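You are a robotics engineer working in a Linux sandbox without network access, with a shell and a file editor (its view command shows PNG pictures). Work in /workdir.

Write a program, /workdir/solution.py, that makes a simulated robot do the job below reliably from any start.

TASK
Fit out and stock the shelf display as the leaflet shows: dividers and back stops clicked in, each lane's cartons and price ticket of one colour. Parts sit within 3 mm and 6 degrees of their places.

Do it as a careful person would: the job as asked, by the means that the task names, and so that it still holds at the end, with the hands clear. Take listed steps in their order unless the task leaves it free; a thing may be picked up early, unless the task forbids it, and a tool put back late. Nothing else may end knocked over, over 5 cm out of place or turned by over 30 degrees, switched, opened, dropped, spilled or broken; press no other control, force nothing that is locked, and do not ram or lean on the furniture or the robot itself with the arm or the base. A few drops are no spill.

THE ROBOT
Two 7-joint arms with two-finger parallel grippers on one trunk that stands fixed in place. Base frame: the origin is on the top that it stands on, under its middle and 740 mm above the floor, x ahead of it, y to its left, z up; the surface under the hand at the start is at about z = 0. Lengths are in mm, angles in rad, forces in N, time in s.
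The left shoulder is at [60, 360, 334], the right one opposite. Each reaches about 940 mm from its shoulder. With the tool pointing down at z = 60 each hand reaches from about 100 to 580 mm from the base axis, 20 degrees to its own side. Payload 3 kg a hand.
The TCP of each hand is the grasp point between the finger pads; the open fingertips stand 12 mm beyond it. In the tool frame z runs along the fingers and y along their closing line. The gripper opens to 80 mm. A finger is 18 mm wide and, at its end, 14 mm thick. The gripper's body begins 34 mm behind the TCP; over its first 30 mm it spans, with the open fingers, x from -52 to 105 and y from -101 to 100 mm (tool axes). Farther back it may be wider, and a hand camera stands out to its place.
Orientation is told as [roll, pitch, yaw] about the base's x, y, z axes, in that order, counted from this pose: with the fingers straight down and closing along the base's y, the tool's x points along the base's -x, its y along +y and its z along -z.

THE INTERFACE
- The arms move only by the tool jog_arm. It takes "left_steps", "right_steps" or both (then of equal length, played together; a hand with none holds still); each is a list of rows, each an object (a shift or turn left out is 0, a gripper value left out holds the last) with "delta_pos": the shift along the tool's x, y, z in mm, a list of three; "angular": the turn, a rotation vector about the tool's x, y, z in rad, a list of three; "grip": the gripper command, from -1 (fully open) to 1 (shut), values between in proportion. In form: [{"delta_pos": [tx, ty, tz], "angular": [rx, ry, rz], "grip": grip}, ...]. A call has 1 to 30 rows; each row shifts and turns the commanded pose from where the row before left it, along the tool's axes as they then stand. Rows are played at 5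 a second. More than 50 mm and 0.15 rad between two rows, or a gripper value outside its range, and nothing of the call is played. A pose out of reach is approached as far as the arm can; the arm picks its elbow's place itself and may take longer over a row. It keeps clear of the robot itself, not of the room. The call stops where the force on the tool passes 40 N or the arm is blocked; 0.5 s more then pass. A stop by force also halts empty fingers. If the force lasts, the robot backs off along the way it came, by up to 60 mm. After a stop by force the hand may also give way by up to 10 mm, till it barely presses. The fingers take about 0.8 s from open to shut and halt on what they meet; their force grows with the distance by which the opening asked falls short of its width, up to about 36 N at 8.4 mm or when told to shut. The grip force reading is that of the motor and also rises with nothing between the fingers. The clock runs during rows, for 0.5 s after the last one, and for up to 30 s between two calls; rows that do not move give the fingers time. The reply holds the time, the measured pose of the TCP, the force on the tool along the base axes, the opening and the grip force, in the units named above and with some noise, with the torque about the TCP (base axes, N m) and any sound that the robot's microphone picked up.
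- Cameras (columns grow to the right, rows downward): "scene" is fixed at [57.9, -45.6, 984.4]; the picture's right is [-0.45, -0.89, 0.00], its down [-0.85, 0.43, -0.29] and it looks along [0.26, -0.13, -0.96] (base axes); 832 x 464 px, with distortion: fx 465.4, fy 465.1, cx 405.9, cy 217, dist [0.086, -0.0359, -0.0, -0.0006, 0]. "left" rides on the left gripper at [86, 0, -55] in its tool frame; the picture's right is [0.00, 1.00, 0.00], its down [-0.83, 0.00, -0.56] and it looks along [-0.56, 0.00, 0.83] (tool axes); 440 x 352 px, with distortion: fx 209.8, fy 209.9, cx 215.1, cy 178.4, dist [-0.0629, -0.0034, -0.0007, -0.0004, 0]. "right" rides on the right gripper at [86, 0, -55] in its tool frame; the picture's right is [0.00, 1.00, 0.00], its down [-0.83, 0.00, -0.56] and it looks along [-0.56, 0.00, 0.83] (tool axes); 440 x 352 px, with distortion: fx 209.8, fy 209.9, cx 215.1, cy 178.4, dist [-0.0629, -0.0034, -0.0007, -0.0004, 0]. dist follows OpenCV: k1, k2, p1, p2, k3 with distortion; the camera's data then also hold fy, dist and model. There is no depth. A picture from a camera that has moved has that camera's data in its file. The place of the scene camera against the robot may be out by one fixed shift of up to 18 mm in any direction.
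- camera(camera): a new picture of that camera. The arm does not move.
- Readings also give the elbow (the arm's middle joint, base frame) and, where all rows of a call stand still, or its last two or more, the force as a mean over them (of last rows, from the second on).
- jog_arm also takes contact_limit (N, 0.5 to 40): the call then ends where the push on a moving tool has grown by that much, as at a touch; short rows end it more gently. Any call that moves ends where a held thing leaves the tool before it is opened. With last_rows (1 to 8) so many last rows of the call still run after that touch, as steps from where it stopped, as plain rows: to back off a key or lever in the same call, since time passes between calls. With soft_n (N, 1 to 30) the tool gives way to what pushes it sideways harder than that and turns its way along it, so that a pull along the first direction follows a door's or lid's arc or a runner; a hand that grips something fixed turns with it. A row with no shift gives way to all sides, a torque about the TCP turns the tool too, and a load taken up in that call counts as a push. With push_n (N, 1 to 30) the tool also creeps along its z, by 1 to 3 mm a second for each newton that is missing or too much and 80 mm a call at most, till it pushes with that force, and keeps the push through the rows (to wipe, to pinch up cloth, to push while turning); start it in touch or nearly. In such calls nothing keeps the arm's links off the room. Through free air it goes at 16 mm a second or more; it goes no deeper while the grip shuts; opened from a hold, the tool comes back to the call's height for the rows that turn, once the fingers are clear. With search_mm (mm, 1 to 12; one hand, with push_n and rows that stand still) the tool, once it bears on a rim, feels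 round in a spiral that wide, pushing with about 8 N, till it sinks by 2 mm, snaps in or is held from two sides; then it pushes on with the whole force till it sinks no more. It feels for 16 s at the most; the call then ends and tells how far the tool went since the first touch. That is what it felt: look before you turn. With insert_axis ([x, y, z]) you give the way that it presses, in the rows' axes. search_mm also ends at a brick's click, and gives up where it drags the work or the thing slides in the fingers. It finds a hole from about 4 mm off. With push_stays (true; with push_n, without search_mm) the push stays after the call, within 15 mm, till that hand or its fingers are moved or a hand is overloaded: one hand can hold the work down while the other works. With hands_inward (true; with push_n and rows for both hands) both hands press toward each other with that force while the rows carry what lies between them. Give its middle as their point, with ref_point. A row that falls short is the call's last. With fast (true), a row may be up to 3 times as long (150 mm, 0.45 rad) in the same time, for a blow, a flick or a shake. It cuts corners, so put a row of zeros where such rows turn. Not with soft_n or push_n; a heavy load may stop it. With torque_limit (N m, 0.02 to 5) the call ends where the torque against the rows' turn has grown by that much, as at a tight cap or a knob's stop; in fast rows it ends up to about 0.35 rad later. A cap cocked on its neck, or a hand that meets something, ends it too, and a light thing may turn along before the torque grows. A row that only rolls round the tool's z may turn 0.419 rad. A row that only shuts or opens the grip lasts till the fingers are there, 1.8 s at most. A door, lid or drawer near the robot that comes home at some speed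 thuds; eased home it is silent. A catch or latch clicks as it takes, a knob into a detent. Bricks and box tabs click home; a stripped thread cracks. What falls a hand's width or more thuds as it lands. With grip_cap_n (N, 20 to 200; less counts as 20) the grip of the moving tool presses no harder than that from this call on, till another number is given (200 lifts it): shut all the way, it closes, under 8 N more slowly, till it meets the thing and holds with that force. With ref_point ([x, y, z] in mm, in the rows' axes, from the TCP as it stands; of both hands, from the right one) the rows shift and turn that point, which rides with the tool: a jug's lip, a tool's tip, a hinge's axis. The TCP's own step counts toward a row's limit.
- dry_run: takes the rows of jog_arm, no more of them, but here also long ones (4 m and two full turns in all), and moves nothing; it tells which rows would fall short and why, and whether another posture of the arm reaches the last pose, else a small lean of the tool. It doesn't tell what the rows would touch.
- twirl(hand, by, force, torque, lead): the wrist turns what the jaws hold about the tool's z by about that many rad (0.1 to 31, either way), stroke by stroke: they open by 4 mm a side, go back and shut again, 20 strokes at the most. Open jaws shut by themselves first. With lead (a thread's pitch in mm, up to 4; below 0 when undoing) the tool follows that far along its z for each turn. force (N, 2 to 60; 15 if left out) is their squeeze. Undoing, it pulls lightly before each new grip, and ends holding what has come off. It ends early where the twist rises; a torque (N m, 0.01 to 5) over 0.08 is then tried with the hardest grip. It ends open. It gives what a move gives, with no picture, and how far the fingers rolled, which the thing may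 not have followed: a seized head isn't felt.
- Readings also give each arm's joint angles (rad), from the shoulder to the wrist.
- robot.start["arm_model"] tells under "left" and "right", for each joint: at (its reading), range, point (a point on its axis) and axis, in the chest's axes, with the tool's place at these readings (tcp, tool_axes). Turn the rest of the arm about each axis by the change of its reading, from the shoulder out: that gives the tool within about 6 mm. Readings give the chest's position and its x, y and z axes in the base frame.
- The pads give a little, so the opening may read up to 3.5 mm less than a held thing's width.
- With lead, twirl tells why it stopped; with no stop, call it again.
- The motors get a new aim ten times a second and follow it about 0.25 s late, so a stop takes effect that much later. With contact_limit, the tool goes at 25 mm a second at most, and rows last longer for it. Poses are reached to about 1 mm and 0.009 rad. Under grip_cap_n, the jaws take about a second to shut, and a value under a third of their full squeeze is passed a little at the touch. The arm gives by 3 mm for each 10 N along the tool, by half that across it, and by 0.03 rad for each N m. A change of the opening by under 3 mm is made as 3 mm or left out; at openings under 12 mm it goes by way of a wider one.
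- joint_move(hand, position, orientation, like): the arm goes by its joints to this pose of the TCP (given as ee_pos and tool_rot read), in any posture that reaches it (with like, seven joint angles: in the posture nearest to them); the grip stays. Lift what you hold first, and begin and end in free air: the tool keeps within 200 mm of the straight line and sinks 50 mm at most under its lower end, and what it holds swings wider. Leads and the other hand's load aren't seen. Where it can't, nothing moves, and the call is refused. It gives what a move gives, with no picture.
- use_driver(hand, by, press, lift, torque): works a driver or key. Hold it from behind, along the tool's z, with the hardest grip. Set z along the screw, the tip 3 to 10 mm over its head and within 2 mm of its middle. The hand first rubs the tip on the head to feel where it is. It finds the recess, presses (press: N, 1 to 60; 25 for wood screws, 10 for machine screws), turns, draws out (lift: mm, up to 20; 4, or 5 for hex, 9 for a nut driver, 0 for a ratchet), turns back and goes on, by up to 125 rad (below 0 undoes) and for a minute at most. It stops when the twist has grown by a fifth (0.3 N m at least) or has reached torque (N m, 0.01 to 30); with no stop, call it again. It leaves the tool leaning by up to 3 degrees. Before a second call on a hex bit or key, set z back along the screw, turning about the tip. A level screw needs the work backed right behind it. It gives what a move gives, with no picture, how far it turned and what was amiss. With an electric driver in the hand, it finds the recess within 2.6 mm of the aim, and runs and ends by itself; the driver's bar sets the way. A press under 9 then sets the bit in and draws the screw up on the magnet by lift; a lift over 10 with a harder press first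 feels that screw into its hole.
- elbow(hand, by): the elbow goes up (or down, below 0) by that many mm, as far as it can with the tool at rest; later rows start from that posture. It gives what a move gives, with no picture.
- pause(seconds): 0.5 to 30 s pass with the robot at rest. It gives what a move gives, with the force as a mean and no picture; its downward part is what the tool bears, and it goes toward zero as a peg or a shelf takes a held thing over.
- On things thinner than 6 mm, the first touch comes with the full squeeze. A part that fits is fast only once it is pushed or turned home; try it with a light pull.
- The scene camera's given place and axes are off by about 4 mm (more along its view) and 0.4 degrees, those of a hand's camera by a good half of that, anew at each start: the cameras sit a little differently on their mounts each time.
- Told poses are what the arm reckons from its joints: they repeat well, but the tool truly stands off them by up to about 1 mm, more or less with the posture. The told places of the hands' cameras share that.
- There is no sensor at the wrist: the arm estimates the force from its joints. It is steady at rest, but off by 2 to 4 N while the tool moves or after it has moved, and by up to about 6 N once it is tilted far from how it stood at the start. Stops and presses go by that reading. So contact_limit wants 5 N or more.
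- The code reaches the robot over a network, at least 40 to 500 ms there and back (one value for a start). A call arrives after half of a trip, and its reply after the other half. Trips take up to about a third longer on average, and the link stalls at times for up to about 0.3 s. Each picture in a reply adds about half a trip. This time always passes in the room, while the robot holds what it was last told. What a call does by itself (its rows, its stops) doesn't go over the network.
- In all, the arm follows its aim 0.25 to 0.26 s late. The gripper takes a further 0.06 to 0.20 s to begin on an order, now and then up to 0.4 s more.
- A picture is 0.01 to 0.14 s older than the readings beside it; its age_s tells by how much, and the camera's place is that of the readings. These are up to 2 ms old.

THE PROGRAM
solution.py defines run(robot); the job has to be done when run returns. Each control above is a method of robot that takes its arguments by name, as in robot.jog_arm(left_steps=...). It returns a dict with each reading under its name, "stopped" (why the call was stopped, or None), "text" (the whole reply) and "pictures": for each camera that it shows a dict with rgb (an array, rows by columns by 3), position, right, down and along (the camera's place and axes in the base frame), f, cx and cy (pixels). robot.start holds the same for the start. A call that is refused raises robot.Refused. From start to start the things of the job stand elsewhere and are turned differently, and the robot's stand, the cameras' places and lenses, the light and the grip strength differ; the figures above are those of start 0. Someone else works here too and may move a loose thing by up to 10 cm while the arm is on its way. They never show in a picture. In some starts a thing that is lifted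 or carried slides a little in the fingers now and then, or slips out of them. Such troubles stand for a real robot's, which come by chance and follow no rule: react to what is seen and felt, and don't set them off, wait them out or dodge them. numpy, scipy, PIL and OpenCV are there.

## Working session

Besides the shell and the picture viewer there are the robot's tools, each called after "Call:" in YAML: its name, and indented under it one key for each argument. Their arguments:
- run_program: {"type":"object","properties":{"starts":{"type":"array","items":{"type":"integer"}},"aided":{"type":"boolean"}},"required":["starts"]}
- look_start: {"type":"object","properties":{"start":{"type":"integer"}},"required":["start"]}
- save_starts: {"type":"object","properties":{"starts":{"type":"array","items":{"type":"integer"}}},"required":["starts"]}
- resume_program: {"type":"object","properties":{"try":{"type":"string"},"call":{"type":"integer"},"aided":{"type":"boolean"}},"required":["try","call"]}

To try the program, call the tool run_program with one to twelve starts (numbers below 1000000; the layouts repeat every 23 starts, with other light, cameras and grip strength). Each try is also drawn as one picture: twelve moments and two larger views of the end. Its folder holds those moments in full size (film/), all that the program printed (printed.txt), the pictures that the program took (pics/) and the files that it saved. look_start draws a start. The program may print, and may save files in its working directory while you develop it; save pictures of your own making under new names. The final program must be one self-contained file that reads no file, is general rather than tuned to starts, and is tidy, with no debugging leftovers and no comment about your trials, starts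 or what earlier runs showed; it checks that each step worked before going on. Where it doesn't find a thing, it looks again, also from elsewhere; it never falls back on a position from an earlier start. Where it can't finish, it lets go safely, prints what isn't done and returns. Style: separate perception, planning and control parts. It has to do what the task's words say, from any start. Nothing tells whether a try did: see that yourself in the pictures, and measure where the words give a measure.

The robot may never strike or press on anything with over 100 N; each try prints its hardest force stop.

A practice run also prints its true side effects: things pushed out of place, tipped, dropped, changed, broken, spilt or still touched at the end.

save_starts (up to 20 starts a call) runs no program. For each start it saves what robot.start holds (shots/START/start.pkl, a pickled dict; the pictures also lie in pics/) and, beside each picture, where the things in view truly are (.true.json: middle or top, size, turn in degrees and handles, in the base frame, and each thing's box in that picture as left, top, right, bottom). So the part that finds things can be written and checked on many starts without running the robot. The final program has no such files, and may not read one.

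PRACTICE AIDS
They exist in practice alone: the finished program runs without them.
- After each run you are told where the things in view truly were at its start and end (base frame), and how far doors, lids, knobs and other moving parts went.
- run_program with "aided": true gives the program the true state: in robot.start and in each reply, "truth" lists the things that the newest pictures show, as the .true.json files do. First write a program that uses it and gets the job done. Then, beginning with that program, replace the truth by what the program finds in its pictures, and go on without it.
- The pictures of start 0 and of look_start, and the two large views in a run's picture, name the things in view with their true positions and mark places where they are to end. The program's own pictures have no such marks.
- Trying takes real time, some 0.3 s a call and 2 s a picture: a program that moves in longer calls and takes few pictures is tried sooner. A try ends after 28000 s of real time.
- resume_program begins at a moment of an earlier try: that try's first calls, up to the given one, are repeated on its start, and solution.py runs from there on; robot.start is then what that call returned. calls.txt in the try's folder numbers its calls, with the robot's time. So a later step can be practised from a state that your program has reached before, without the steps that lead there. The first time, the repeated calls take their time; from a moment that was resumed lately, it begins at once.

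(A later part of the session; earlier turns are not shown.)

```bash
cd /workdir && sed -i 's/for run in ((41,12),(41,35),(41,58),(40,81)):/for run in ((39,35),):/' /tmp/t2.py && python3 /tmp/t2.py 2>&1 | tail -22
```

```text
(39, 35) [array([ 149.7, -442.6,    0. ,  132.2,    0. ])] -592.0
[ 148.8 -442.     0.   132.     0. ] -588.0
18 30 []
18 45 []
18 60 []
20 30 []
20 45 []
20 60 []
22 30 []
22 45 []
22 60 []
25 30 []
25 45 ['d0 r107 w1 c4.4', 'd0 r107 w1 c3.5', 'd2 r105 w1 c4.3', 'd2 r105 w1 c3.5', 'd4 r103 w2 c4.3', 'd4 r103 w2 c3.4', 'd6 r101 w3 c4.2', 'd6 r101 w3 c3.4']
25 60 []
28 30 []
28 45 ['d0 r105 w6 c3.8', 'd0 r105 w6 c2.9', 'd2 r103 w7 c3.7', 'd2 r103 w7 c2.9', 'd4 r101 w8 c3.7', 'd4 r101 w8 c2.9', 'd6 r99 w8 c3.6', 'd6 r99 w8 c2.9']
28 60 []
```

```bash
cd /workdir && for d in runs/*_start{12,35,58,81}; do [ -f $d/trace.txt ] && awk -v d=$d '/CARRY blue carton \[ *1[45][0-9]/{f=12; printf "%s ",d} f>0{f--; if(/take|shut|SETBACK/){sub(/ q\[.*/,""); gsub(/ +/," "); printf "%s;",$0} if(f==0)print ""}' $d/trace.txt; done | cut -c1-220; grep -h "^X" runs/040_start*/printed.txt runs/041_start*/printed.txt | awk '{printf "%s/%s/%s/d%s/s%s:",$2,$3,$4,$5,$6; for(i=7;i<=NF;i++) if($i~/^[SL]g/) printf " %s%s%s",$i,$(i+1),$(i+2); print ""}' | sort -n | head -60; grep -n "def note_walls" -A22 src/e_workplace.py
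```

```text
runs/025_start12  take right c1.7 w34 o70.3 tip[-7. -5. 58.] lean60 n2 h140; 696 1490.1 shut 40.0 18.5 [ 2.8 -0.9 -1.8] ; 699 1498.1 SETBACK the blue carton slipped out of the fingers;
runs/039_start35  take right c2.7 w34 o68.3 tip[ 0. -0. 50.] lean60 n3 h140; 588 1088.2 shut 29.5 0.3 [ 1.9 -1.8 -0.8] stopped in row 1 (right hand): the held thing left the tool; the commanded pose is now the measured o
20/-30/55/d0/s0: Sg33f17(-1,-0,40y-1t0) Lg33f17(-1,0,53y-1t0)
20/-30/55/d0/s0: Sg33f19(0,-0,40y1t0) Lg33f18(0,1,54y1t0)
20/-30/55/d0/s0: Sg34f17(0,0,40y-0t0) Lg34f18(1,-0,54y-0t0)
20/-30/55/d0/s0: Sg34f18(-2,-0,40y-0t0) Lg34f18(-2,-0,54y-0t0)
20/-30/55/d0/s1: Sg33f17(-0,-0,40y1t0) Lg33f17(-1,-0,54y1t0)
20/-30/55/d0/s1: Sg33f19(-0,-0,40y0t0) Lg33f19(-1,-0,54y0t0)
20/-30/55/d0/s1: Sg33f20(-0,1,40y0t0) Lg33f20(-0,0,54y0t0)
20/-30/55/d0/s1: Sg33f20(-3,0,40y0t0) Lg33f19(-2,1,53y0t0)
20/-30/55/d0/s1: Sg33f21(1,0,40y1t0) Lg33f21(0,0,55y0t0)
20/-30/55/d0/s1: Sg34f17(-0,0,40y1t0) Lg34f17(0,0,54y1t0)
20/-30/55/d0/s1: Sg34f17(-1,-1,40y-0t0) Lg34f17(-1,-1,54y-0t0)
20/-30/55/d0/s1: Sg34f17(-1,0,40y0t0) Lg34f18(-1,-0,54y0t1)
20/-30/55/d8/s1: Sg33f16(-10,-0,40y-0t0) Lg33f16(-10,-0,54y-0t0)
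20/-30/55/d8/s1: Sg33f16(-8,-0,40y0t0) Lg33f16(-8,-1,54y0t0)
20/-30/55/d8/s1: Sg33f19(-8,0,40y0t0) Lg33f20(-9,1,54y0t0)
20/-30/55/d8/s1: Sg33f20(-10,0,40y1t0) Lg33f20(-10,0,54y1t0)
20/-30/55/d8/s1: Sg34f17(-10,-0,40y-0t0) Lg34f17(-10,-0,54y-0t0)
20/-30/55/d8/s1: Sg34f17(-8,0,40y-0t0) Lg34f17(-8,-0,54y0t0)
20/-30/55/d8/s1: Sg34f18(-7,0,40y0t0) Lg34f17(-7,-0,54y0t0)
20/-30/55/d8/s1: Sg34f18(-9,0,40y-0t0) Lg34f17(-9,-0,54y-0t0)
20/-45/55/d0/s0: Sg33f17(3,0,40y-0t0) Lg33f17(3,-0,54y-0t0)
20/-45/55/d0/s0: Sg33f18(-0,-1,40y0t0) Lg33f18(-1,-1,54y0t0)
20/-45/55/d0/s0: Sg34f17(3,-0,40y1t0) Lg34f18(3,0,54y1t0)
20/-45/55/d0/s0: Sg34f17(6,0,40y0t0) Lg34f17(6,-0,54y0t1)
20/-60/40/d0/s1: Sg33f18(4,0,40y0t0) Lg33f18(3,0,54y0t0)
20/-60/40/d0/s1: Sg33f19(4,1,40y0t0) Lg33f18(4,1,54y0t0)
20/-60/40/d0/s1: Sg33f20(3,-1,40y-1t0) Lg33f21(3,0,54y0t0)
20/-60/40/d0/s1: Sg34f17(3,-1,40y-1t0) Lg34f18(3,-0,54y-1t0)
20/-60/55/d0/s0: Sg33f17(4,0,40y0t0) Lg33f17(4,-0,53y0t1)
20/-60/55/d0/s0: Sg33f18(1,1,40y0t0) Lg33f18(2,1,54y0t0)
20/-60/55/d0/s0: Sg33f21(4,-1,40y-1t0) Lg33f21(4,-1,54y-1t0)
20/-60/55/d0/s0: Sg34f18(5,0,40y-0t0) Lg34f18(5,-0,54y-0t0)
25/-45/55/d0/s1: Sg0f6(30,22,40y71t0)
25/-45/55/d0/s1: Sg38f19(7,3,40y13t0) Lg36f18(1,4,53y7t10)
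25/-45/55/d0/s1: Sg40f17(9,4,41y19t0) Lg40f21(3,5,52y19t13)
27/-45/56/d7/s0:
27/-45/56/d7/s0: Sg33f17(-4,0,40y-0t0) Lg33f18(-4,0,54y-0t0)
27/-45/56/d7/s0: Sg33f18(-6,-0,40y-0t0) Lg33f18(-6,0,54y-0t0)
27/-45/56/d7/s0: Sg33f19(-6,-0,40y0t0) Lg33f18(-5,-1,54y0t0)
27/-45/56/d7/s0: Sg34f18(-7,0,40y-0t0) Lg34f18(-7,-0,54y-0t0)
30/-15/56/d8/s0: Sg33f20(-11,-1,40y-0t0) Lg33f20(-11,-1,54y-0t0)
30/-15/56/d8/s0: Sg34f17(-15,-1,40y1t0) Lg34f18(-15,-0,53y1t0)
30/-15/56/d8/s0: Sg34f18(-10,-1,40y-1t0) Lg34f18(-10,-0,54y-1t0)
30/-15/56/d8/s0: Sg34f18(-15,0,40y-0t0) Lg34f18(-15,-0,54y-0t0)
30/-30/56/d8/s0: Sg33f18(-12,0,40y0t0) Lg33f18(-13,-0,54y0t0)
30/-30/56/d8/s0: Sg33f18(-15,1,40y-1t0) Lg33f18(-15,0,54y-1t0)
30/-30/56/d8/s0: Sg34f17(-13,-0,40y1t0) Lg33f17(-14,-0,54y1t0)
30/-30/56/d8/s0: Sg34f17(-17,-0,40y-0t0) Lg34f17(-17,1,53y-0t0)
30/-45/55/d0/s0: Sg33f18(8,0,40y-0t0) Lg33f18(7,-0,54y-0t0)
30/-45/55/d0/s0: Sg33f18(9,0,40y-0t0) Lg33f17(9,0,54y-0t0)
30/-45/55/d0/s0: Sg33f21(8,-0,40y0t0) Lg33f21(9,-0,54y0t0)
30/-45/55/d0/s0: Sg34f20(10,2,40y5t0) Lg34f20(10,2,54y5t0)
30/-45/56/d8/s0: Sg33f18(-16,-0,40y0t0) Lg33f18(-13,0,40y0t0)
30/-45/56/d8/s0: Sg34f17(-11,-0,40y-0t0) Lg34f18(-11,0,54y-0t0)
30/-45/56/d8/s0: Sg34f17(-13,-0,40y0t0) Lg34f17(-13,0,54y0t0)
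30/-45/56/d8/s0: Sg34f18(-14,-0,40y0t0) Lg34f18(-15,0,54y0t0)
30/-50/57/d8/s0:
30/-50/57/d8/s0: Sg33f17(-9,0,40y-0t0) Lg33f17(-10,0,54y1t0)
30/-50/57/d8/s0: Sg33f18(-6,0,40y-0t0) Lg33f17(-6,-0,54y-1t0)
30/-50/57/d8/s0: Sg33f19(-9,0,40y0t0) Lg33f19(-9,0,54y0t0)
168:    def note_walls(self, views):
169-        """The walls stand where the bench is seen to end, and beyond wherever the arms have been."""
170-        arms = np.vstack([sphere_places(hand, views[0].joints[hand]) for hand in HANDS])
171-        radius = np.tile(SPHERES[:, 3], 2)
172-        ahead, right = bench_ends(views)
173-        self.ahead, self.right = max(ahead, (arms[:, 0] + radius).max()), min(right, (arms[:, 1] - radius).min())
174-
175-    def read_survey(self, views):
176-        """Finds the kit as it was laid out; loose parts that are not found count as lost."""
177-        self.leaflet, self.lanes = find_leaflet(views)
178-        headers = find_loose(views, HEADER, "yellow", HEADER.rests[:1], self.holder_height, Boxes())[:2]
179-        racks = [where @ like @ inverse(RACK.stands[-1][1]) for _, where in headers for like in HEADER.likenesses]
180-        stops = find_loose(views, STOP, "purple", STOP.rests[:1], self.holder_height, Boxes())[:3]
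181-        trays = [where @ inverse(stand) for _, where in stops for stand in TRAY_STOPS]
182-        poses = {BASE: find_base(views), RACK: find_holder(holder_model(RACK), racks, views),
183-                 TRAY: find_holder(holder_model(TRAY), trays, views)}
184-        self.boards = {board: where for board, where in poses.items() if where is not None}
185-        self.homes = dict(self.boards)
186-        self.parts = [Part(kind, kind.colours[0], where @ stand)
187-                      for board, where in self.boards.items() for kind, stand in board.stands]
188-        tickets = [part for part in self.parts if part.kind is TICKET]
189-        for ticket, colour in zip(tickets, ticket_colours(views, [part.pose for part in tickets], self.things(tickets))):
190-            ticket.colour = colour
```

```bash
cd /workdir && cat > /tmp/t3.py <<'E'
exec(open('dev/load.py').read())
def radial(B,h):
    C=B.corners(); t=np.linspace(0,1,21)[:,None]; pts=(C[:,:,None,None]+(C[:,None,:,None]-C[:,:,None,None])*t).reshape(-1,3); pts=pts[pts[:,2]<150]
    if not len(pts): return 999,0
    r=np.minimum(*[np.linalg.norm(pts[:,:2]-SHOULDER[g][:2],axis=1) for g in HANDS]); i=r.argmin(); return round(float(r[i]),1),int(pts[i,2])
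rows=[]
for f in sorted(glob.glob('runs/0[1-4]*/log.pkl')):
    try: L=pickle.load(open(f,'rb'))
    except Exception: continue
    for e in L:
        if len(e)<4 or e[1]!='jog_arm': continue
        r=e[3]
        for h in HANDS:
            if h+'_steps' in e[2] and min(np.linalg.norm(np.array(r[h+'_ee_pos'][:2])-SHOULDER[g][:2]) for g in HANDS)<230 and r[h+'_ee_pos'][2]<130:
                T=toolof(r,h); body="robot's body" in r['text']; p=radial(PALM.at(T),h); g=radial(finger_boxes(r[h+'_finger_gap']).at(T),h)
                if min(p[0],g[0])<108: rows.append((min(p[0],g[0]),f[5:-8],e[0],'BODY' if body else '',p,g,r[h+'_joint angles'][3]))
seen=set()
for r in sorted(rows):
    if (r[1],r[3],r[2]//30) not in seen: print(*r[1:])
    seen.add((r[1],r[3],r[2]//30))
E
time python3 /tmp/t3.py | head -40
```

```text
041_start35 36  (143.9, 148) (99.4, 124) 2.911
041_start35 35 BODY (125.9, 140) (99.6, 100) 2.897
041_start58 30 BODY (132.6, 141) (99.7, 106) 2.894
017_start0 60  (100.7, 149) (169.0, 75) 1.405
017_start0 58  (100.9, 147) (169.0, 104) 1.428
018_start0 96  (100.9, 148) (169.0, 104) 1.424
032_start8 840  (124.4, 87) (102.8, 50) 2.854
021_start5 944  (103.3, 149) (116.7, 79) 1.185
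025_start6 249  (103.6, 148) (171.7, 101) 1.511
039_start31 762  (124.3, 86) (103.9, 50) 2.855
032_start8 837  (125.1, 102) (104.0, 65) 2.869
022_start6 305  (104.2, 99) (171.9, 86) 1.185
028_start14 764  (104.2, 148) (163.8, 67) 1.981
025_start6 281  (104.3, 117) (172.0, 101) 1.201
038_start29 293  (104.5, 145) (172.7, 79) 1.225
022_start0 501  (104.6, 85) (168.8, 64) 1.801
039_start28 693  (104.6, 126) (117.9, 56) 1.166
038_start23 433  (104.7, 113) (168.4, 91) 1.84
021_start5 1525  (104.8, 126) (118.3, 57) 1.173
021_start5 1584  (104.8, 126) (118.9, 57) 1.166
031_start2 756  (104.8, 96) (138.7, 67) 1.534
021_start5 1021  (104.9, 127) (118.4, 57) 1.183
022_start3 722  (104.9, 122) (115.1, 53) 1.028
021_start5 1540  (105.0, 126) (118.7, 57) 1.175
025_start11 128  (105.0, 148) (170.9, 114) 2.063
032_start20 75  (105.0, 81) (145.8, 54) 1.473
022_start6 275  (105.1, 147) (173.0, 88) 1.501
022_start3 758  (105.2, 123) (112.9, 53) 1.522
032_start19 395  (105.2, 113) (169.2, 91) 1.864
021_start5 1471  (105.3, 126) (118.6, 56) 1.176
038_start25 729  (105.4, 149) (168.7, 73) 2.068
038_start29 843  (105.4, 84) (179.7, 74) 1.326
021_start5 889  (105.5, 126) (119.4, 56) 1.176
021_start5 1099  (105.5, 127) (118.8, 57) 1.171
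025_start6 651  (105.5, 127) (149.4, 83) 1.532
025_start12 516  (105.6, 108) (173.4, 71) 1.707
025_start19 819  (105.7, 106) (144.8, 77) 1.443
022_start7 923  (105.8, 148) (171.0, 66) 2.845
025_start20 77  (105.8, 80) (146.7, 53) 1.459
028_start0 325  (105.8, 112) (169.8, 90) 1.813
real	0m15.031s
user	0m14.996s
sys	0m0.148s
```

```bash
cd /workdir && cat > /tmp/e.py <<'E'
exec(open('dev/sub.py').read())
s=open('src/g_grasps.py').read()
a=s.index('    """Grasps of a standing block that turn it square'); b=s.index('def touches')
s=s[:a]+'''    """Grasps that turn a standing block square between the pads; beyond 20 degrees it jams unless they reach deeper."""
    found = []
    for axis, width, skews in ((X, 50, (10, 20)), (Y, 34, (10, 20, 23, 25, 26, 28, 30))):
        for skew, lean in itertools.product(both_ways(*skews), both_ways(20, 35, 45, 55)):
            needed = 0.8 * max(abs(skew) - 20, 0)
            for depth in {needed, max(needed - 2, 0), 0}:
                tip = 54 * Z + depth * np.sign(lean) * np.cross(Z, axis)
                found += pinches(kind, axis, width, [tip], [lean], 2.5 + abs(skew) / 60 + 0.6 * (needed - depth),
                                 skew=np.radians(skew), firm=False)
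    return found


'''+s[b:]
open('src/g_grasps.py','w').write(s)
sub('b_robot.py','(-103, 103, -20, 20, 0, 150)','(-101, 101, -20, 20, 0, 150)')
sub('k_handler.py','''                for shift in (side * HEADER_SHUNT, 0):
                    self.rig.press(hand, TOUCH, shifted(goal, shift * station.where[:3, 0] + height() * Z), rest=5)''','''                for shift, rest in ((side * HEADER_SHUNT, 5), (0, 14)):
                    self.rig.press(hand, TOUCH, shifted(goal, shift * station.where[:3, 0] + height() * Z), rest=rest)''')
E
python3 /tmp/e.py; cat > /tmp/t4.py <<'E'
exec(open('dev/load.py').read())
print(len(skew_grasps(CARTON)))
for right,x,y,yaw in ((-588,148.8,-442,132),(-592,149.7,-442.6,132.2),(-585,148.4,-442.3,131),(-596,148.4,-442.3,131),(-590,150.3,-442.2,131.5)):
    W=layout(12); W.right=right; part=[p for p in W.parts if p.kind is CARTON and np.linalg.norm(p.middle()[:2]-(150,-442))<20][0]; part.pose=flat_pose(x,y,np.radians(yaw))
    t=time.time(); c=carry_away(W,part,[part.middle()])
    if c is None: print(right,None); continue
    g=c.take.grasp; T=c.take.tools[-1]
    print(right,f"{time.time()-t:.0f}s",c.take.hand,'skew',round(np.degrees(np.arctan2(T[1,2],T[0,2]))-yaw),'lean',round(np.degrees(np.arccos(-T[2,2]))),apply(g.tool,(0,0,12)),c.take.opening,round(c.cost,1),c.take.joints[0],len(c.take.tools))
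E
python3 /tmp/t4.py; grep -n "def bench_ends" -A28 src/e_*.py | cut -d- -f3- | cut -c1-150
```

```text
608
-588 2s right skew 26 lean 45 [ 0.  0. 54.] 66.47755491362555 12.8 [ 1.58  1.39 -1.68  2.65  0.85  2.05 -0.8 ] 3
-592 2s right skew 28 lean 55 [ 3.88  2.07 54.  ] 67.49379629649806 9.1 [-0.3  -0.36 -0.02  2.79  0.02  1.68  0.02] 3
-585 1s right skew 30 lean 45 [-0.  0. 54.] 68.44486372867091 14.4 [ 1.61  1.34 -1.69  2.66  0.82  2.   -0.8 ] 3
-596 1s right skew 26 lean 55 [ 4.31  2.1  54.  ] 66.47755491362555 8.7 [ 0.06 -0.4  -0.43  2.79 -0.05  1.68  0.16] 3
-590 1s right skew 28 lean 55 [ 3.88  2.07 54.  ] 67.49379629649806 9.7 [-0.3  -0.36 -0.02  2.79  0.02  1.68  0.03] 3
src/e_finding.py:18:def bench_ends(views):
    """How far the bench's wood is seen to reach ahead and to the right."""
    wood = (np.nan_to_num(from_above(views, "wood")).max(0) > 0.6).astype(np.uint8)
    wood = cv2.morphologyEx(wood, cv2.MORPH_OPEN, np.ones((7, 7), np.uint8))
    _, labels, stats, _ = cv2.connectedComponentsWithStats(wood)
    wood = np.isin(labels, 1 + np.nonzero(stats[1:, cv2.CC_STAT_AREA] > 1500)[0])
    if not wood.any():
        return 0.0, 0.0
    return MAP_POINTS[wood.sum(1) > 25, 0, 0].max(initial=0.0), MAP_POINTS[0, wood.sum(0) > 25, 1].min(initial=0.0)


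def rough_mount(view, told):
    """A hand camera's place on its tool, from where a picture shows the finger pads."""
    view.camera, view.depth[:] = view.tool @ told, np.inf
    traces = Traces(view, pad_edges(view.opening).at(view.tool), reach=20)
    trials = grid_of(np.arange(-6.5, 6.6, 0.5), np.arange(-6.5, 6.6, 0.5), np.arange(-9, 11.1, 1.0))
    slope = -traces.sensitivity(view.eye)[:, :3] @ view.camera[:3, :3]
    return told @ pose(trials[traces.merit(trials @ slope.T).argmax()])


def calibrate(views, mounts, marks, others=Boxes(), pads=4.0):
    """The cameras' mounts that make all views agree on the finger pads and on marks given as (edges, pose)."""
    doubt = np.concatenate([[2.5, 2.5, 3.5, 0.005, 0.005, 0.005]] * 2 + [[3, 3, 0.03]] * len(marks))
    change = np.zeros(len(doubt))

    def mount(hand):
        own = change[6 * HANDS.index(hand):][:6]
        return mounts[hand] @ pose(own[:3], rot_of(own[3:]))
```

```bash
cd /workdir && cat > /tmp/e.py <<'E'
exec(open('dev/sub.py').read())
sub('g_grasps.py','(10, 20, 23, 25, 26, 28, 30)','(10, 20, 24, 26, 27, 28, 29, 30)','both_ways(20, 35, 45, 55)','both_ways(25, 45, 50, 55)','for depth in {needed, max(needed - 2, 0), 0}:','for depth in np.arange(needed, -1, -1.6):')
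E
python3 /tmp/e.py; sed -i 's/    t=time.time(); c=/    print(len(Station(W,part,part.pose).rough_grasps(9999)),end=" "); t=time.time(); c=/' /tmp/t4.py; python3 /tmp/t4.py
```

```text
1056
49 -588 1s right skew 27 lean 50 [ 3.56  1.82 54.  ] 57.99374680938185 10.5 [ 0.23 -0.54 -0.6   2.83 -0.13  1.65  0.26] 3
87 -592 1s right skew 26 lean 50 [ 4.31  2.1  54.  ] 66.47755491362555 9.0 [ 1.54  1.39 -1.65  2.77  0.75  1.99 -0.96] 3
13 -585 1s right skew 30 lean 50 [ 1.39  0.8  54.  ] 68.44486372867091 12.9 [ 0.24 -0.52 -0.58  2.82 -0.14  1.65  0.24] 3
86 -596 1s right skew 26 lean 50 [ 4.31  2.1  54.  ] 66.47755491362555 8.8 [-0.88 -0.53  0.56  2.83  0.19  1.67 -0.18] 3
79 -590 1s right skew 27 lean 50 [ 4.99  2.54 54.  ] 66.99374680938185 9.0 [ 0.23 -0.54 -0.6   2.83 -0.13  1.65  0.26] 3
```

```bash
cd /workdir && dev/build.sh && python3 -m pyflakes solution.py 2>/dev/null | head; python3 -c "
exec(open('solution.py').read()); print('ok')"; cp -r src /tmp/src042; df -h /workdir | tail -1; ps aux --sort=-%mem | head -3 | cut -c1-150
```

```text
built
/dev/vda        252G  6.5G   75G   9% /
USER       PID %CPU %MEM    VSZ   RSS TTY      STAT START   TIME COMMAND
root         1  0.6  0.3  67760 14760 ?        S<Ll 05:30   6:44 /process_api --firecracker-init --addr 0.0.0.0:2024 --max-ws-buffer-size 32768 --bloc
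```

Call:
run_program:
  starts: [42,43,44,68,104,127,46,47,48,49]
  aided: true

```text
start 42: the program ran to its end; ended at 2764 s after 1242 calls; force stops 1, the hardest at 65 N; side effects: none; picture: runs/042_start42/film.png
truly, at the start (base frame, mm): display base middle [305.0, -140.0, 14.0], turned -90.0 degrees; front fence middle [263.0, -327.0, 27.0], turned -90.0 degrees; price ticket middle [215.0, -402.0, 23.0], turned -90.0 degrees; descaler carton middle [476.0, -331.0, 40.0], turned -62.0 degrees; front fence middle [263.0, -402.0, 27.0], turned -90.0 degrees; price ticket middle [215.0, -477.0, 23.0], turned -90.0 degrees; drain cleaner carton middle [129.0, -194.0, 40.0], turned -40.0 degrees; drain cleaner carton middle [459.0, -489.0, 40.0], turned -72.0 degrees; front fence middle [263.0, -477.0, 27.0], turned -90.0 degrees; price ticket middle [215.0, -327.0, 23.0], turned -90.0 degrees; cistern block carton middle [414.0, -342.0, 40.0], turned -90.0 degrees; cistern block carton middle [455.0, -114.0, 40.0], turned -22.0 degrees; display header middle [324.0, 100.0, 71.0], turned -109.0 degrees; lane divider middle [199.0, 215.0, 33.0], turned -109.0 degrees; lane divider middle [185.0, 172.0, 33.0], turned -109.0 degrees; lane divider middle [170.0, 128.0, 33.0], turned -109.0 degrees
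truly, at the end (base frame, mm): display base middle [305.0, -140.0, 14.0], turned -90.0 degrees; front fence middle [240.0, -75.0, 26.0], turned -90.0 degrees; price ticket middle [217.0, -74.0, 22.0], turned 90.0 degrees; descaler carton middle [263.0, -73.0, 47.0], turned 90.0 degrees; descaler carton middle [301.0, -74.0, 47.0], turned 90.0 degrees; front fence middle [241.0, -206.0, 26.0], turned -90.0 degrees; price ticket middle [216.0, -140.0, 22.0], turned 90.0 degrees; drain cleaner carton middle [265.0, -140.0, 47.0], turned -90.0 degrees; drain cleaner carton middle [302.0, -140.0, 47.0], turned 90.0 degrees; front fence middle [240.0, -140.0, 26.0], turned 90.0 degrees; price ticket middle [217.0, -207.0, 22.0], turned -90.0 degrees; cistern block carton middle [302.0, -206.0, 47.0], turned 90.0 degrees; cistern block carton middle [266.0, -206.0, 47.0], turned 90.0 degrees; display header middle [390.0, -140.0, 70.0], turned -90.0 degrees; lane divider middle [305.0, -41.0, 33.0], turned -90.0 degrees; lane divider middle [304.0, -107.0, 32.0], turned -90.0 degrees
real 3675 cpu 667 sim 2764 calls 1235 setbacks 18 open 1 mem 325

start 43: the program ran to its end; ended at 1939 s after 1050 calls; force stops 0; side effects: none; picture: runs/042_start43/film.png
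truly, at the start (base frame, mm): display base middle [284.0, -405.0, 14.0], turned 179.0 degrees; front fence middle [205.0, -589.0, 27.0], turned -117.0 degrees; price ticket middle [128.0, -635.0, 23.0], turned -117.0 degrees; descaler carton middle [309.0, -880.0, 40.0], turned 73.0 degrees; descaler carton middle [573.0, -684.0, 40.0], turned -116.0 degrees; front fence middle [171.0, -656.0, 27.0], turned -117.0 degrees; price ticket middle [94.0, -702.0, 23.0], turned -117.0 degrees; drain cleaner carton middle [440.0, -489.0, 40.0], turned -86.0 degrees; drain cleaner carton middle [491.0, -822.0, 40.0], turned 114.0 degrees; front fence middle [137.0, -723.0, 27.0], turned -117.0 degrees; price ticket middle [162.0, -568.0, 23.0], turned -117.0 degrees; cistern block carton middle [447.0, -669.0, 40.0], turned -58.0 degrees; cistern block carton middle [399.0, -593.0, 40.0], turned 91.0 degrees; display header middle [355.0, -173.0, 71.0], turned -105.0 degrees; lane divider middle [223.0, -66.0, 33.0], turned -105.0 degrees; lane divider middle [211.0, -110.0, 33.0], turned -105.0 degrees
truly, at the end (base frame, mm): display base middle [329.0, -446.0, 14.0], turned 172.0 degrees; front fence middle [338.0, -383.0, 26.0], turned -8.0 degrees; price ticket middle [407.0, -368.0, 22.0], turned -8.0 degrees; descaler carton middle [399.0, -417.0, 47.0], turned 172.0 degrees; descaler carton middle [395.0, -453.0, 47.0], turned -8.0 degrees; front fence middle [273.0, -374.0, 26.0], turned -8.0 degrees; price ticket middle [341.0, -359.0, 22.0], turned -8.0 degrees; drain cleaner carton middle [335.0, -407.0, 47.0], turned 172.0 degrees; drain cleaner carton middle [329.0, -445.0, 47.0], turned 172.0 degrees; front fence middle [403.0, -392.0, 26.0], turned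 172.0 degrees; price ticket middle [276.0, -350.0, 22.0], turned -8.0 degrees; cistern block carton middle [269.0, -397.0, 47.0], turned -8.0 degrees; cistern block carton middle [264.0, -434.0, 47.0], turned 172.0 degrees; display header middle [316.0, -531.0, 70.0], turned 172.0 degrees; lane divider middle [427.0, -460.0, 32.0], turned 172.0 degrees; lane divider middle [361.0, -451.0, 32.0], turned 172.0 degrees
real 2656 cpu 328 sim 1939 calls 1041 setbacks 6 open 0 mem 268

start 44: the program ran to its end; ended at 1987 s after 897 calls; force stops 0; side effects: none; picture: runs/042_start44/film.png
truly, at the start (base frame, mm): display base middle [349.0, -158.0, 14.0], turned -93.0 degrees; front fence middle [263.0, -327.0, 27.0], turned -90.0 degrees; descaler carton middle [345.0, -570.0, 40.0], turned 169.0 degrees; descaler carton middle [480.0, -418.0, 40.0], turned -110.0 degrees; front fence middle [263.0, -402.0, 27.0], turned -90.0 degrees; drain cleaner carton middle [402.0, -325.0, 40.0], turned -87.0 degrees; drain cleaner carton middle [519.0, -506.0, 40.0], turned -55.0 degrees; front fence middle [263.0, -477.0, 27.0], turned -90.0 degrees; price ticket middle [215.0, -327.0, 23.0], turned -90.0 degrees; cistern block carton middle [406.0, -427.0, 40.0], turned -82.0 degrees; cistern block carton middle [505.0, -322.0, 40.0], turned -86.0 degrees; display header middle [324.0, 168.0, 71.0], turned -69.0 degrees; lane divider middle [154.0, 176.0, 33.0], turned -69.0 degrees; lane divider middle [171.0, 133.0, 33.0], turned -69.0 degrees; lane divider middle [187.0, 90.0, 33.0], turned -69.0 degrees; lane divider middle [204.0, 48.0, 33.0], turned -69.0 degrees
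truly, at the end (base frame, mm): display base middle [348.0, -158.0, 14.0], turned -94.0 degrees; front fence middle [288.0, -88.0, 26.0], turned -94.0 degrees; price ticket middle [264.0, -86.0, 22.0], turned 86.0 degrees; descaler carton middle [313.0, -90.0, 47.0], turned -93.0 degrees; descaler carton middle [351.0, -92.0, 47.0], turned 87.0 degrees; front fence middle [280.0, -220.0, 26.0], turned 86.0 degrees; price ticket middle [261.0, -153.0, 22.0], turned 87.0 degrees; drain cleaner carton middle [309.0, -156.0, 47.0], turned 87.0 degrees; drain cleaner carton middle [346.0, -157.0, 47.0], turned 86.0 degrees; front fence middle [285.0, -154.0, 26.0], turned -94.0 degrees; price ticket middle [186.0, -333.0, 7.0], turned -82.0 degrees; cistern block carton middle [306.0, -221.0, 47.0], turned -94.0 degrees; cistern block carton middle [343.0, -223.0, 47.0], turned 87.0 degrees; display header middle [504.0, -160.0, 34.0], turned -92.0 degrees; lane divider middle [342.0, -257.0, 32.0], turned -94.0 degrees; lane divider middle [346.0, -191.0, 32.0], turned -93.0 degrees
real 2573 cpu 351 sim 1987 calls 894 setbacks 4 open 2 mem 269

start 68: the program ran to its end; ended at 1460 s after 820 calls; force stops 0; side effects: none; picture: runs/042_start68/film.png
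truly, at the start (base frame, mm): display base middle [305.0, -40.0, 14.0], turned -90.0 degrees; front fence middle [217.0, -211.0, 27.0], turned -90.0 degrees; price ticket middle [169.0, -286.0, 23.0], turned -90.0 degrees; descaler carton middle [560.0, -306.0, 40.0], turned -90.0 degrees; descaler carton middle [369.0, -204.0, 40.0], turned -78.0 degrees; front fence middle [217.0, -286.0, 27.0], turned -90.0 degrees; price ticket middle [168.0, -361.0, 23.0], turned -90.0 degrees; drain cleaner carton middle [161.0, 7.0, 40.0], turned 122.0 degrees; drain cleaner carton middle [470.0, -411.0, 40.0], turned 166.0 degrees; front fence middle [216.0, -361.0, 27.0], turned -90.0 degrees; price ticket middle [169.0, -211.0, 23.0], turned -90.0 degrees; cistern block carton middle [400.0, -342.0, 40.0], turned -110.0 degrees; cistern block carton middle [492.0, -236.0, 40.0], turned -93.0 degrees; display header middle [384.0, 254.0, 71.0], turned -85.0 degrees; lane divider middle [223.0, 309.0, 33.0], turned -85.0 degrees; lane divider middle [227.0, 263.0, 33.0], turned -85.0 degrees
truly, at the end (base frame, mm): display base middle [304.0, -40.0, 14.0], turned -90.0 degrees; front fence middle [240.0, 26.0, 26.0], turned -90.0 degrees; price ticket middle [216.0, 26.0, 22.0], turned 90.0 degrees; descaler carton middle [302.0, 26.0, 47.0], turned 90.0 degrees; descaler carton middle [264.0, 26.0, 47.0], turned 90.0 degrees; front fence middle [241.0, -106.0, 26.0], turned 90.0 degrees; price ticket middle [216.0, -40.0, 22.0], turned 89.0 degrees; drain cleaner carton middle [264.0, -40.0, 47.0], turned -90.0 degrees; drain cleaner carton middle [302.0, -40.0, 47.0], turned -89.0 degrees; front fence middle [240.0, -40.0, 26.0], turned 90.0 degrees; price ticket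 middle [217.0, -107.0, 22.0], turned -90.0 degrees; cistern block carton middle [303.0, -107.0, 47.0], turned 90.0 degrees; cistern block carton middle [266.0, -106.0, 47.0], turned 90.0 degrees; display header middle [390.0, -39.0, 70.0], turned -90.0 degrees; lane divider middle [304.0, 59.0, 32.0], turned -90.0 degrees; lane divider middle [304.0, -7.0, 32.0], turned -90.0 degrees
real 2039 cpu 199 sim 1460 calls 817 setbacks 0 open 0 mem 267

start 104: the program ran to its end; ended at 2191 s after 1188 calls; force stops 2, the hardest at 40 N; side effects: none; picture: runs/042_start104/film.png
truly, at the start (base frame, mm): display base middle [368.0, -45.0, 14.0], turned 78.0 degrees; front fence middle [263.0, -227.0, 27.0], turned -90.0 degrees; price ticket middle [215.0, -302.0, 23.0], turned -90.0 degrees; descaler carton middle [149.0, -443.0, 40.0], turned -49.0 degrees; descaler carton middle [574.0, -279.0, 40.0], turned -77.0 degrees; front fence middle [263.0, -302.0, 27.0], turned -90.0 degrees; price ticket middle [215.0, -377.0, 23.0], turned -90.0 degrees; drain cleaner carton middle [380.0, -461.0, 40.0], turned 39.0 degrees; front fence middle [263.0, -377.0, 27.0], turned -90.0 degrees; cistern block carton middle [409.0, -370.0, 40.0], turned 101.0 degrees; cistern block carton middle [464.0, -219.0, 40.0], turned -36.0 degrees; display header middle [453.0, 219.0, 71.0], turned -100.0 degrees; lane divider middle [312.0, 314.0, 33.0], turned -100.0 degrees; lane divider middle [304.0, 269.0, 33.0], turned -100.0 degrees; lane divider middle [296.0, 223.0, 33.0], turned -100.0 degrees; lane divider middle [288.0, 178.0, 33.0], turned -100.0 degrees
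truly, at the end (base frame, mm): display base middle [368.0, -45.0, 14.0], turned 78.0 degrees; price ticket middle [440.0, -128.0, 22.0], turned -102.0 degrees; descaler carton middle [392.0, -119.0, 47.0], turned -103.0 degrees; descaler carton middle [356.0, -111.0, 47.0], turned -102.0 degrees; front fence middle [444.0, 6.0, 26.0], turned 78.0 degrees; drain cleaner carton middle [369.0, -47.0, 47.0], turned 78.0 degrees; drain cleaner carton middle [405.0, -53.0, 47.0], turned -102.0 degrees; price ticket middle [468.0, 1.0, 22.0], turned -102.0 degrees; cistern block carton middle [384.0, 18.0, 47.0], turned 78.0 degrees; cistern block carton middle [420.0, 11.0, 47.0], turned -102.0 degrees; display header middle [284.0, -27.0, 70.0], turned 78.0 degrees; lane divider middle [328.0, 354.0, 10.0], turned 80.0 degrees; lane divider middle [347.0, -142.0, 32.0], turned 78.0 degrees; lane divider middle [361.0, -78.0, 32.0], turned 78.0 degrees; lane divider middle [375.0, -13.0, 32.0], turned 78.0 degrees; back stop middle [348.0, 26.0, 36.0], turned 78.0 degrees
real 2854 cpu 298 sim 2191 calls 1185 setbacks 10 open 1 mem 646

start 127: the program ran to its end; ended at 1989 s after 994 calls; force stops 0; side effects: none; picture: runs/042_start127/film.png
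truly, at the start (base frame, mm): display base middle [368.0, -45.0, 14.0], turned 78.0 degrees; front fence middle [263.0, -227.0, 27.0], turned -90.0 degrees; price ticket middle [215.0, -302.0, 23.0], turned -90.0 degrees; descaler carton middle [574.0, -279.0, 40.0], turned -77.0 degrees; front fence middle [263.0, -302.0, 27.0], turned -90.0 degrees; price ticket middle [215.0, -377.0, 23.0], turned -90.0 degrees; drain cleaner carton middle [152.0, -82.0, 40.0], turned 5.0 degrees; drain cleaner carton middle [380.0, -461.0, 40.0], turned 39.0 degrees; front fence middle [263.0, -377.0, 27.0], turned -90.0 degrees; price ticket middle [215.0, -227.0, 23.0], turned -90.0 degrees; cistern block carton middle [409.0, -370.0, 40.0], turned 101.0 degrees; cistern block carton middle [464.0, -219.0, 40.0], turned -36.0 degrees; display header middle [453.0, 219.0, 71.0], turned -100.0 degrees; lane divider middle [312.0, 314.0, 33.0], turned -100.0 degrees; lane divider middle [304.0, 269.0, 33.0], turned -100.0 degrees; lane divider middle [296.0, 223.0, 33.0], turned -100.0 degrees
truly, at the end (base frame, mm): display base middle [367.0, -45.0, 14.0], turned 78.0 degrees; price ticket middle [440.0, -128.0, 22.0], turned 78.0 degrees; descaler carton middle [392.0, -118.0, 47.0], turned -102.0 degrees; descaler carton middle [356.0, -110.0, 47.0], turned -102.0 degrees; price ticket middle [453.0, -63.0, 22.0], turned 79.0 degrees; drain cleaner carton middle [405.0, -53.0, 47.0], turned 78.0 degrees; drain cleaner carton middle [370.0, -46.0, 47.0], turned 78.0 degrees; price ticket middle [467.0, 1.0, 22.0], turned -102.0 degrees; cistern block carton middle [383.0, 20.0, 47.0], turned 78.0 degrees; cistern block carton middle [419.0, 12.0, 47.0], turned -102.0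 degrees; display header middle [283.0, -27.0, 70.0], turned -102.0 degrees; lane divider middle [347.0, -142.0, 32.0], turned 78.0 degrees; lane divider middle [360.0, -77.0, 32.0], turned 78.0 degrees; lane divider middle [374.0, -13.0, 32.0], turned 78.0 degrees; lane divider middle [388.0, 52.0, 32.0], turned 78.0 degrees; back stop middle [320.0, -103.0, 36.0], turned 78.0 degrees
real 2617 cpu 263 sim 1989 calls 986 setbacks 7 open 0 mem 343

start 46: the program ran to its end; ended at 1963 s after 898 calls; force stops 0; side effects: none; picture: runs/042_start46/film.png
truly, at the start (base frame, mm): display base middle [256.0, -172.0, 14.0], turned -176.0 degrees; front fence middle [263.0, -327.0, 27.0], turned -90.0 degrees; price ticket middle [215.0, -402.0, 23.0], turned -90.0 degrees; descaler carton middle [422.0, -501.0, 40.0], turned 96.0 degrees; descaler carton middle [535.0, -321.0, 40.0], turned -102.0 degrees; front fence middle [263.0, -402.0, 27.0], turned -90.0 degrees; price ticket middle [215.0, -477.0, 23.0], turned -90.0 degrees; drain cleaner carton middle [428.0, -224.0, 40.0], turned 7.0 degrees; drain cleaner carton middle [201.0, -559.0, 40.0], turned -70.0 degrees; front fence middle [263.0, -477.0, 27.0], turned -90.0 degrees; price ticket middle [215.0, -327.0, 23.0], turned -90.0 degrees; cistern block carton middle [454.0, -392.0, 40.0], turned -86.0 degrees; cistern block carton middle [468.0, -310.0, 40.0], turned -168.0 degrees; display header middle [448.0, 77.0, 71.0], turned -104.0 degrees; lane divider middle [314.0, 180.0, 33.0], turned -104.0 degrees; lane divider middle [303.0, 136.0, 33.0], turned -104.0 degrees
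truly, at the end (base frame, mm): display base middle [256.0, -171.0, 14.0], turned -176.0 degrees; front fence middle [318.0, -103.0, 26.0], turned 4.0 degrees; price ticket middle [316.0, -79.0, 22.0], turned 4.0 degrees; descaler carton middle [320.0, -128.0, 47.0], turned -176.0 degrees; descaler carton middle [322.0, -164.0, 47.0], turned 4.0 degrees; front fence middle [252.0, -107.0, 26.0], turned 3.0 degrees; price ticket middle [250.0, -83.0, 22.0], turned 4.0 degrees; drain cleaner carton middle [257.0, -168.0, 47.0], turned -176.0 degrees; drain cleaner carton middle [253.0, -132.0, 47.0], turned 4.0 degrees; front fence middle [186.0, -112.0, 26.0], turned -176.0 degrees; price ticket middle [184.0, -88.0, 22.0], turned 3.0 degrees; cistern block carton middle [188.0, -135.0, 47.0], turned 4.0 degrees; cistern block carton middle [191.0, -173.0, 47.0], turned 4.0 degrees; display header middle [262.0, -257.0, 70.0], turned -176.0 degrees; lane divider middle [355.0, -164.0, 32.0], turned -176.0 degrees; lane divider middle [289.0, -169.0, 32.0], turned -176.0 degrees
real 2811 cpu 545 sim 1963 calls 896 setbacks 10 open 1 mem 303

start 47: the program ran to its end; ended at 2233 s after 1128 calls; force stops 0; side effects: none; picture: runs/042_start47/film.png
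truly, at the start (base frame, mm): display base middle [350.0, -154.0, 14.0], turned 178.0 degrees; front fence middle [242.0, -364.0, 27.0], turned -102.0 degrees; price ticket middle [180.0, -428.0, 23.0], turned -102.0 degrees; descaler carton middle [466.0, -528.0, 40.0], turned 89.0 degrees; descaler carton middle [469.0, -419.0, 40.0], turned -93.0 degrees; front fence middle [227.0, -438.0, 27.0], turned -102.0 degrees; price ticket middle [165.0, -502.0, 23.0], turned -102.0 degrees; drain cleaner carton middle [384.0, -327.0, 40.0], turned -78.0 degrees; drain cleaner carton middle [401.0, -476.0, 40.0], turned -140.0 degrees; front fence middle [212.0, -511.0, 27.0], turned -102.0 degrees; price ticket middle [194.0, -355.0, 23.0], turned -102.0 degrees; cistern block carton middle [405.0, -402.0, 40.0], turned -90.0 degrees; cistern block carton middle [449.0, -301.0, 40.0], turned -85.0 degrees; display header middle [445.0, 100.0, 71.0], turned -93.0 degrees; lane divider middle [294.0, 178.0, 33.0], turned -93.0 degrees; lane divider middle [291.0, 132.0, 33.0], turned -93.0 degrees
truly, at the end (base frame, mm): display base middle [350.0, -154.0, 14.0], turned 178.0 degrees; front fence middle [418.0, -92.0, 26.0], turned -2.0 degrees; price ticket middle [419.0, -68.0, 22.0], turned -3.0 degrees; descaler carton middle [417.0, -155.0, 47.0], turned 178.0 degrees; descaler carton middle [417.0, -117.0, 47.0], turned 178.0 degrees; front fence middle [352.0, -90.0, 26.0], turned 178.0 degrees; price ticket middle [353.0, -66.0, 22.0], turned -2.0 degrees; drain cleaner carton middle [351.0, -115.0, 47.0], turned -2.0 degrees; drain cleaner carton middle [350.0, -152.0, 47.0], turned -2.0 degrees; front fence middle [286.0, -88.0, 26.0], turned 178.0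 degrees; price ticket middle [286.0, -64.0, 22.0], turned -2.0 degrees; cistern block carton middle [286.0, -113.0, 47.0], turned -2.0 degrees; cistern block carton middle [284.0, -150.0, 47.0], turned -2.0 degrees; display header middle [347.0, -240.0, 70.0], turned 178.0 degrees; lane divider middle [449.0, -157.0, 32.0], turned 178.0 degrees; lane divider middle [383.0, -155.0, 32.0], turned 178.0 degrees
real 2974 cpu 359 sim 2232 calls 1124 setbacks 9 open 0 mem 287

start 48: the program ran to its end; ended at 1957 s after 867 calls; force stops 0; side effects: none; picture: runs/042_start48/film.png
truly, at the start (base frame, mm): display base middle [305.0, -140.0, 14.0], turned -90.0 degrees; front fence middle [258.0, -311.0, 27.0], turned -92.0 degrees; price ticket middle [207.0, -384.0, 23.0], turned -92.0 degrees; descaler carton middle [191.0, -566.0, 40.0], turned 161.0 degrees; descaler carton middle [551.0, -387.0, 40.0], turned -96.0 degrees; front fence middle [255.0, -386.0, 27.0], turned -92.0 degrees; price ticket middle [204.0, -459.0, 23.0], turned -92.0 degrees; drain cleaner carton middle [103.0, -233.0, 40.0], turned 90.0 degrees; drain cleaner carton middle [538.0, -499.0, 40.0], turned -13.0 degrees; front fence middle [252.0, -461.0, 27.0], turned -92.0 degrees; price ticket middle [210.0, -310.0, 23.0], turned -92.0 degrees; cistern block carton middle [404.0, -384.0, 40.0], turned -172.0 degrees; cistern block carton middle [441.0, -315.0, 40.0], turned 176.0 degrees; display header middle [386.0, 161.0, 71.0], turned -87.0 degrees; lane divider middle [228.0, 222.0, 33.0], turned -87.0 degrees; lane divider middle [230.0, 176.0, 33.0], turned -87.0 degrees
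truly, at the end (base frame, mm): display base middle [304.0, -140.0, 14.0], turned -90.0 degrees; front fence middle [240.0, -74.0, 26.0], turned -90.0 degrees; price ticket middle [216.0, -74.0, 22.0], turned 90.0 degrees; descaler carton middle [266.0, -74.0, 47.0], turned 90.0 degrees; descaler carton middle [302.0, -74.0, 47.0], turned 90.0 degrees; front fence middle [240.0, -207.0, 26.0], turned 90.0 degrees; price ticket middle [216.0, -140.0, 22.0], turned 90.0 degrees; drain cleaner carton middle [263.0, -139.0, 47.0], turned -90.0 degrees; drain cleaner carton middle [302.0, -141.0, 47.0], turned 90.0 degrees; front fence middle [240.0, -141.0, 26.0], turned 90.0 degrees; price ticket middle [216.0, -207.0, 22.0], turned -91.0 degrees; cistern block carton middle [303.0, -206.0, 47.0], turned 90.0 degrees; cistern block carton middle [265.0, -206.0, 47.0], turned -90.0 degrees; display header middle [390.0, -140.0, 70.0], turned -90.0 degrees; lane divider middle [304.0, -41.0, 32.0], turned -90.0 degrees; lane divider middle [304.0, -107.0, 32.0], turned -90.0 degrees
real 2539 cpu 250 sim 1957 calls 864 setbacks 3 open 0 mem 269

start 49: the program ran to its end; ended at 1799 s after 879 calls; force stops 0; side effects: none; picture: runs/042_start49/film.png
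truly, at the start (base frame, mm): display base middle [328.0, -41.0, 14.0], turned -19.0 degrees; front fence middle [222.0, -231.0, 27.0], turned -87.0 degrees; price ticket middle [178.0, -308.0, 23.0], turned -87.0 degrees; descaler carton middle [547.0, -380.0, 40.0], turned -105.0 degrees; descaler carton middle [525.0, -303.0, 40.0], turned -62.0 degrees; front fence middle [226.0, -306.0, 27.0], turned -87.0 degrees; price ticket middle [182.0, -383.0, 23.0], turned -87.0 degrees; drain cleaner carton middle [128.0, -53.0, 40.0], turned 53.0 degrees; drain cleaner carton middle [261.0, -516.0, 40.0], turned -4.0 degrees; front fence middle [230.0, -381.0, 27.0], turned -87.0 degrees; price ticket middle [174.0, -233.0, 23.0], turned -87.0 degrees; cistern block carton middle [410.0, -320.0, 40.0], turned -120.0 degrees; cistern block carton middle [402.0, -239.0, 40.0], turned -75.0 degrees; display header middle [428.0, 253.0, 71.0], turned -85.0 degrees; lane divider middle [267.0, 307.0, 33.0], turned -85.0 degrees; lane divider middle [271.0, 262.0, 33.0], turned -85.0 degrees
truly, at the end (base frame, mm): display base middle [307.0, -53.0, 14.0], turned -21.0 degrees; front fence middle [223.0, -90.0, 26.0], turned -21.0 degrees; price ticket middle [214.0, -112.0, 22.0], turned 159.0 degrees; descaler carton middle [245.0, -32.0, 47.0], turned 159.0 degrees; descaler carton middle [232.0, -66.0, 47.0], turned 159.0 degrees; front fence middle [346.0, -137.0, 26.0], turned 159.0 degrees; price ticket middle [276.0, -136.0, 22.0], turned 159.0 degrees; drain cleaner carton middle [306.0, -56.0, 47.0], turned 160.0 degrees; drain cleaner carton middle [293.0, -90.0, 47.0], turned -20.0 degrees; front fence middle [285.0, -113.0, 26.0], turned 160.0 degrees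; price ticket middle [338.0, -159.0, 22.0], turned 159.0 degrees; cistern block carton middle [368.0, -78.0, 47.0], turned 160.0 degrees; cistern block carton middle [355.0, -113.0, 47.0], turned 159.0 degrees; display header middle [338.0, 27.0, 70.0], turned -21.0 degrees; lane divider middle [214.0, -18.0, 32.0], turned -21.0 degrees; lane divider middle [276.0, -41.0, 32.0], turned -21.0 degrees
real 2481 cpu 272 sim 1799 calls 875 setbacks 5 open 0 mem 268
```

```bash
cd /workdir; for s in 42 44 104 46; do echo "=== $s"; dev/sb.sh 42 $s 36; grep "Not done" runs/042_start$s/printed.txt; done
```

```text
=== 42

242 ! back stop needs another grasp x9
311 ! fingers missed the back stop
332 = back stop [337 -267 20 -26 76] 
332 = divider [310 -238 13 -89 3] unseated T [-4 131 -6] 1 0/4
392 ! back stop needs another grasp
487 ! fence needs another grasp
503 ! fence needs another way down
549 ! fence needs another grasp
594 = divider [309 -40 12 -89 3] unseated T [0 0 -0] -1 4/4
594 = green ticket [220 -315 7 -84 13] T [0 0 0] 0 14/13
594 = blue ticket [229 -390 8 -86 0] T [2 0 0] 2 14/0
594 = orange ticket [235 -465 8 -85 0] T [0 0 0] 2 0/0
594 = back stop [443 10 17 46 90] 
801 ! left arm was stopped (left hand): the held thing left the tool
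801 ! orange carton slipped out of the fingers
825 = blue ticket [226 -390 8 -85 15] T [1 -0 0] 2 14/15
825 = orange carton [172 -196 25 -46 90] T [0 -0 -0] 74 90/90
825 CARRY orange carton [172 -196 25 -46 90] HO
934 ! blue carton needs another way down
1018 ! blue ticket needs another way down
1216 SEARCH []
=== 44

38 ! divider slipped out of the fingers
49 = divider [176 135 8 -68 0] T [0 0 0] -0 0/0
707 ! green ticket slipped out of the fingers
726 = green ticket [200 -330 10 -82 105] T [0 -0 0] 0 107/106
762 SEARCH []
816 ! right hand was stopped on its way down
816 ! header slipped out of the fingers
828 = header [450 -159 1 -92 59] T [0 1 0] 0 59/59
828 SEARCH []
=== 104

41 ! right arm was stopped (right hand): the held thing left the tool
41 ! divider slipped out of the fingers
57 = divider [325 328 14 69 100] T [0 0 1] 4 102/100
136 ! right arm was stopped (right hand): the held thing left the tool
136 ! divider slipped out of the fingers
146 = divider [373 -7 22 -113 94] T [-10 -45 11] 11 0/94
167 = divider [378 -5 21 -111 94] T [-28 -111 12] 9 0/95
189 = divider [389 0 18 169 89] T [-39 -117 13] 89 0/90
189 CARRY divider [389 0 18 169 89] HO
242 ! divider did not go home
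298 SEARCH []
394 CARRY back stop [281 -383 25 103 90] HO
643 ! right arm was stopped (right hand): the held thing left the tool
643 ! orange carton slipped out of the fingers
650 = orange carton [411 -464 17 -149 90] T [0 0 -0] 0 90/90
733 CARRY orange carton [411 -464 17 -149 90] HO
796 ! orange carton slipped out of the fingers
809 = orange carton [447 -293 0 -1 0] T [0 0 0] -0 0/0
870 ! blue carton needs another way down
1088 ! header did not go home
1162 SEARCH []
=== 46

160 ! back stop is not seen where it was
180 = back stop [298 -332 8 -91 0] 
244 CARRY back stop [296 -547 17 170 90] HO
259 ! fingers missed the back stop
272 = back stop [295 -555 17 170 90] 
272 CARRY back stop [295 -555 17 170 90] HO
277 ! back stop needs another grasp
277 CARRY back stop [294 -556 17 175 90] HO
282 ! back stop needs another grasp
282 CARRY back stop [294 -556 17 169 90] HO
286 ! back stop needs another grasp
286 CARRY back stop [294 -556 17 176 90] HO
290 ! back stop needs another grasp
290 CARRY back stop [294 -557 17 170 90] HO
294 ! back stop needs another grasp
294 CARRY back stop [294 -557 17 175 90] HO
299 ! back stop needs another grasp
299 CARRY back stop [294 -557 17 171 90] HO
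303 ! back stop needs another grasp
303 CARRY back stop [294 -556 17 175 90] HO
307 ! back stop needs another grasp
877 SEARCH []
892 = back stop [295 -553 16 171 78] 
```

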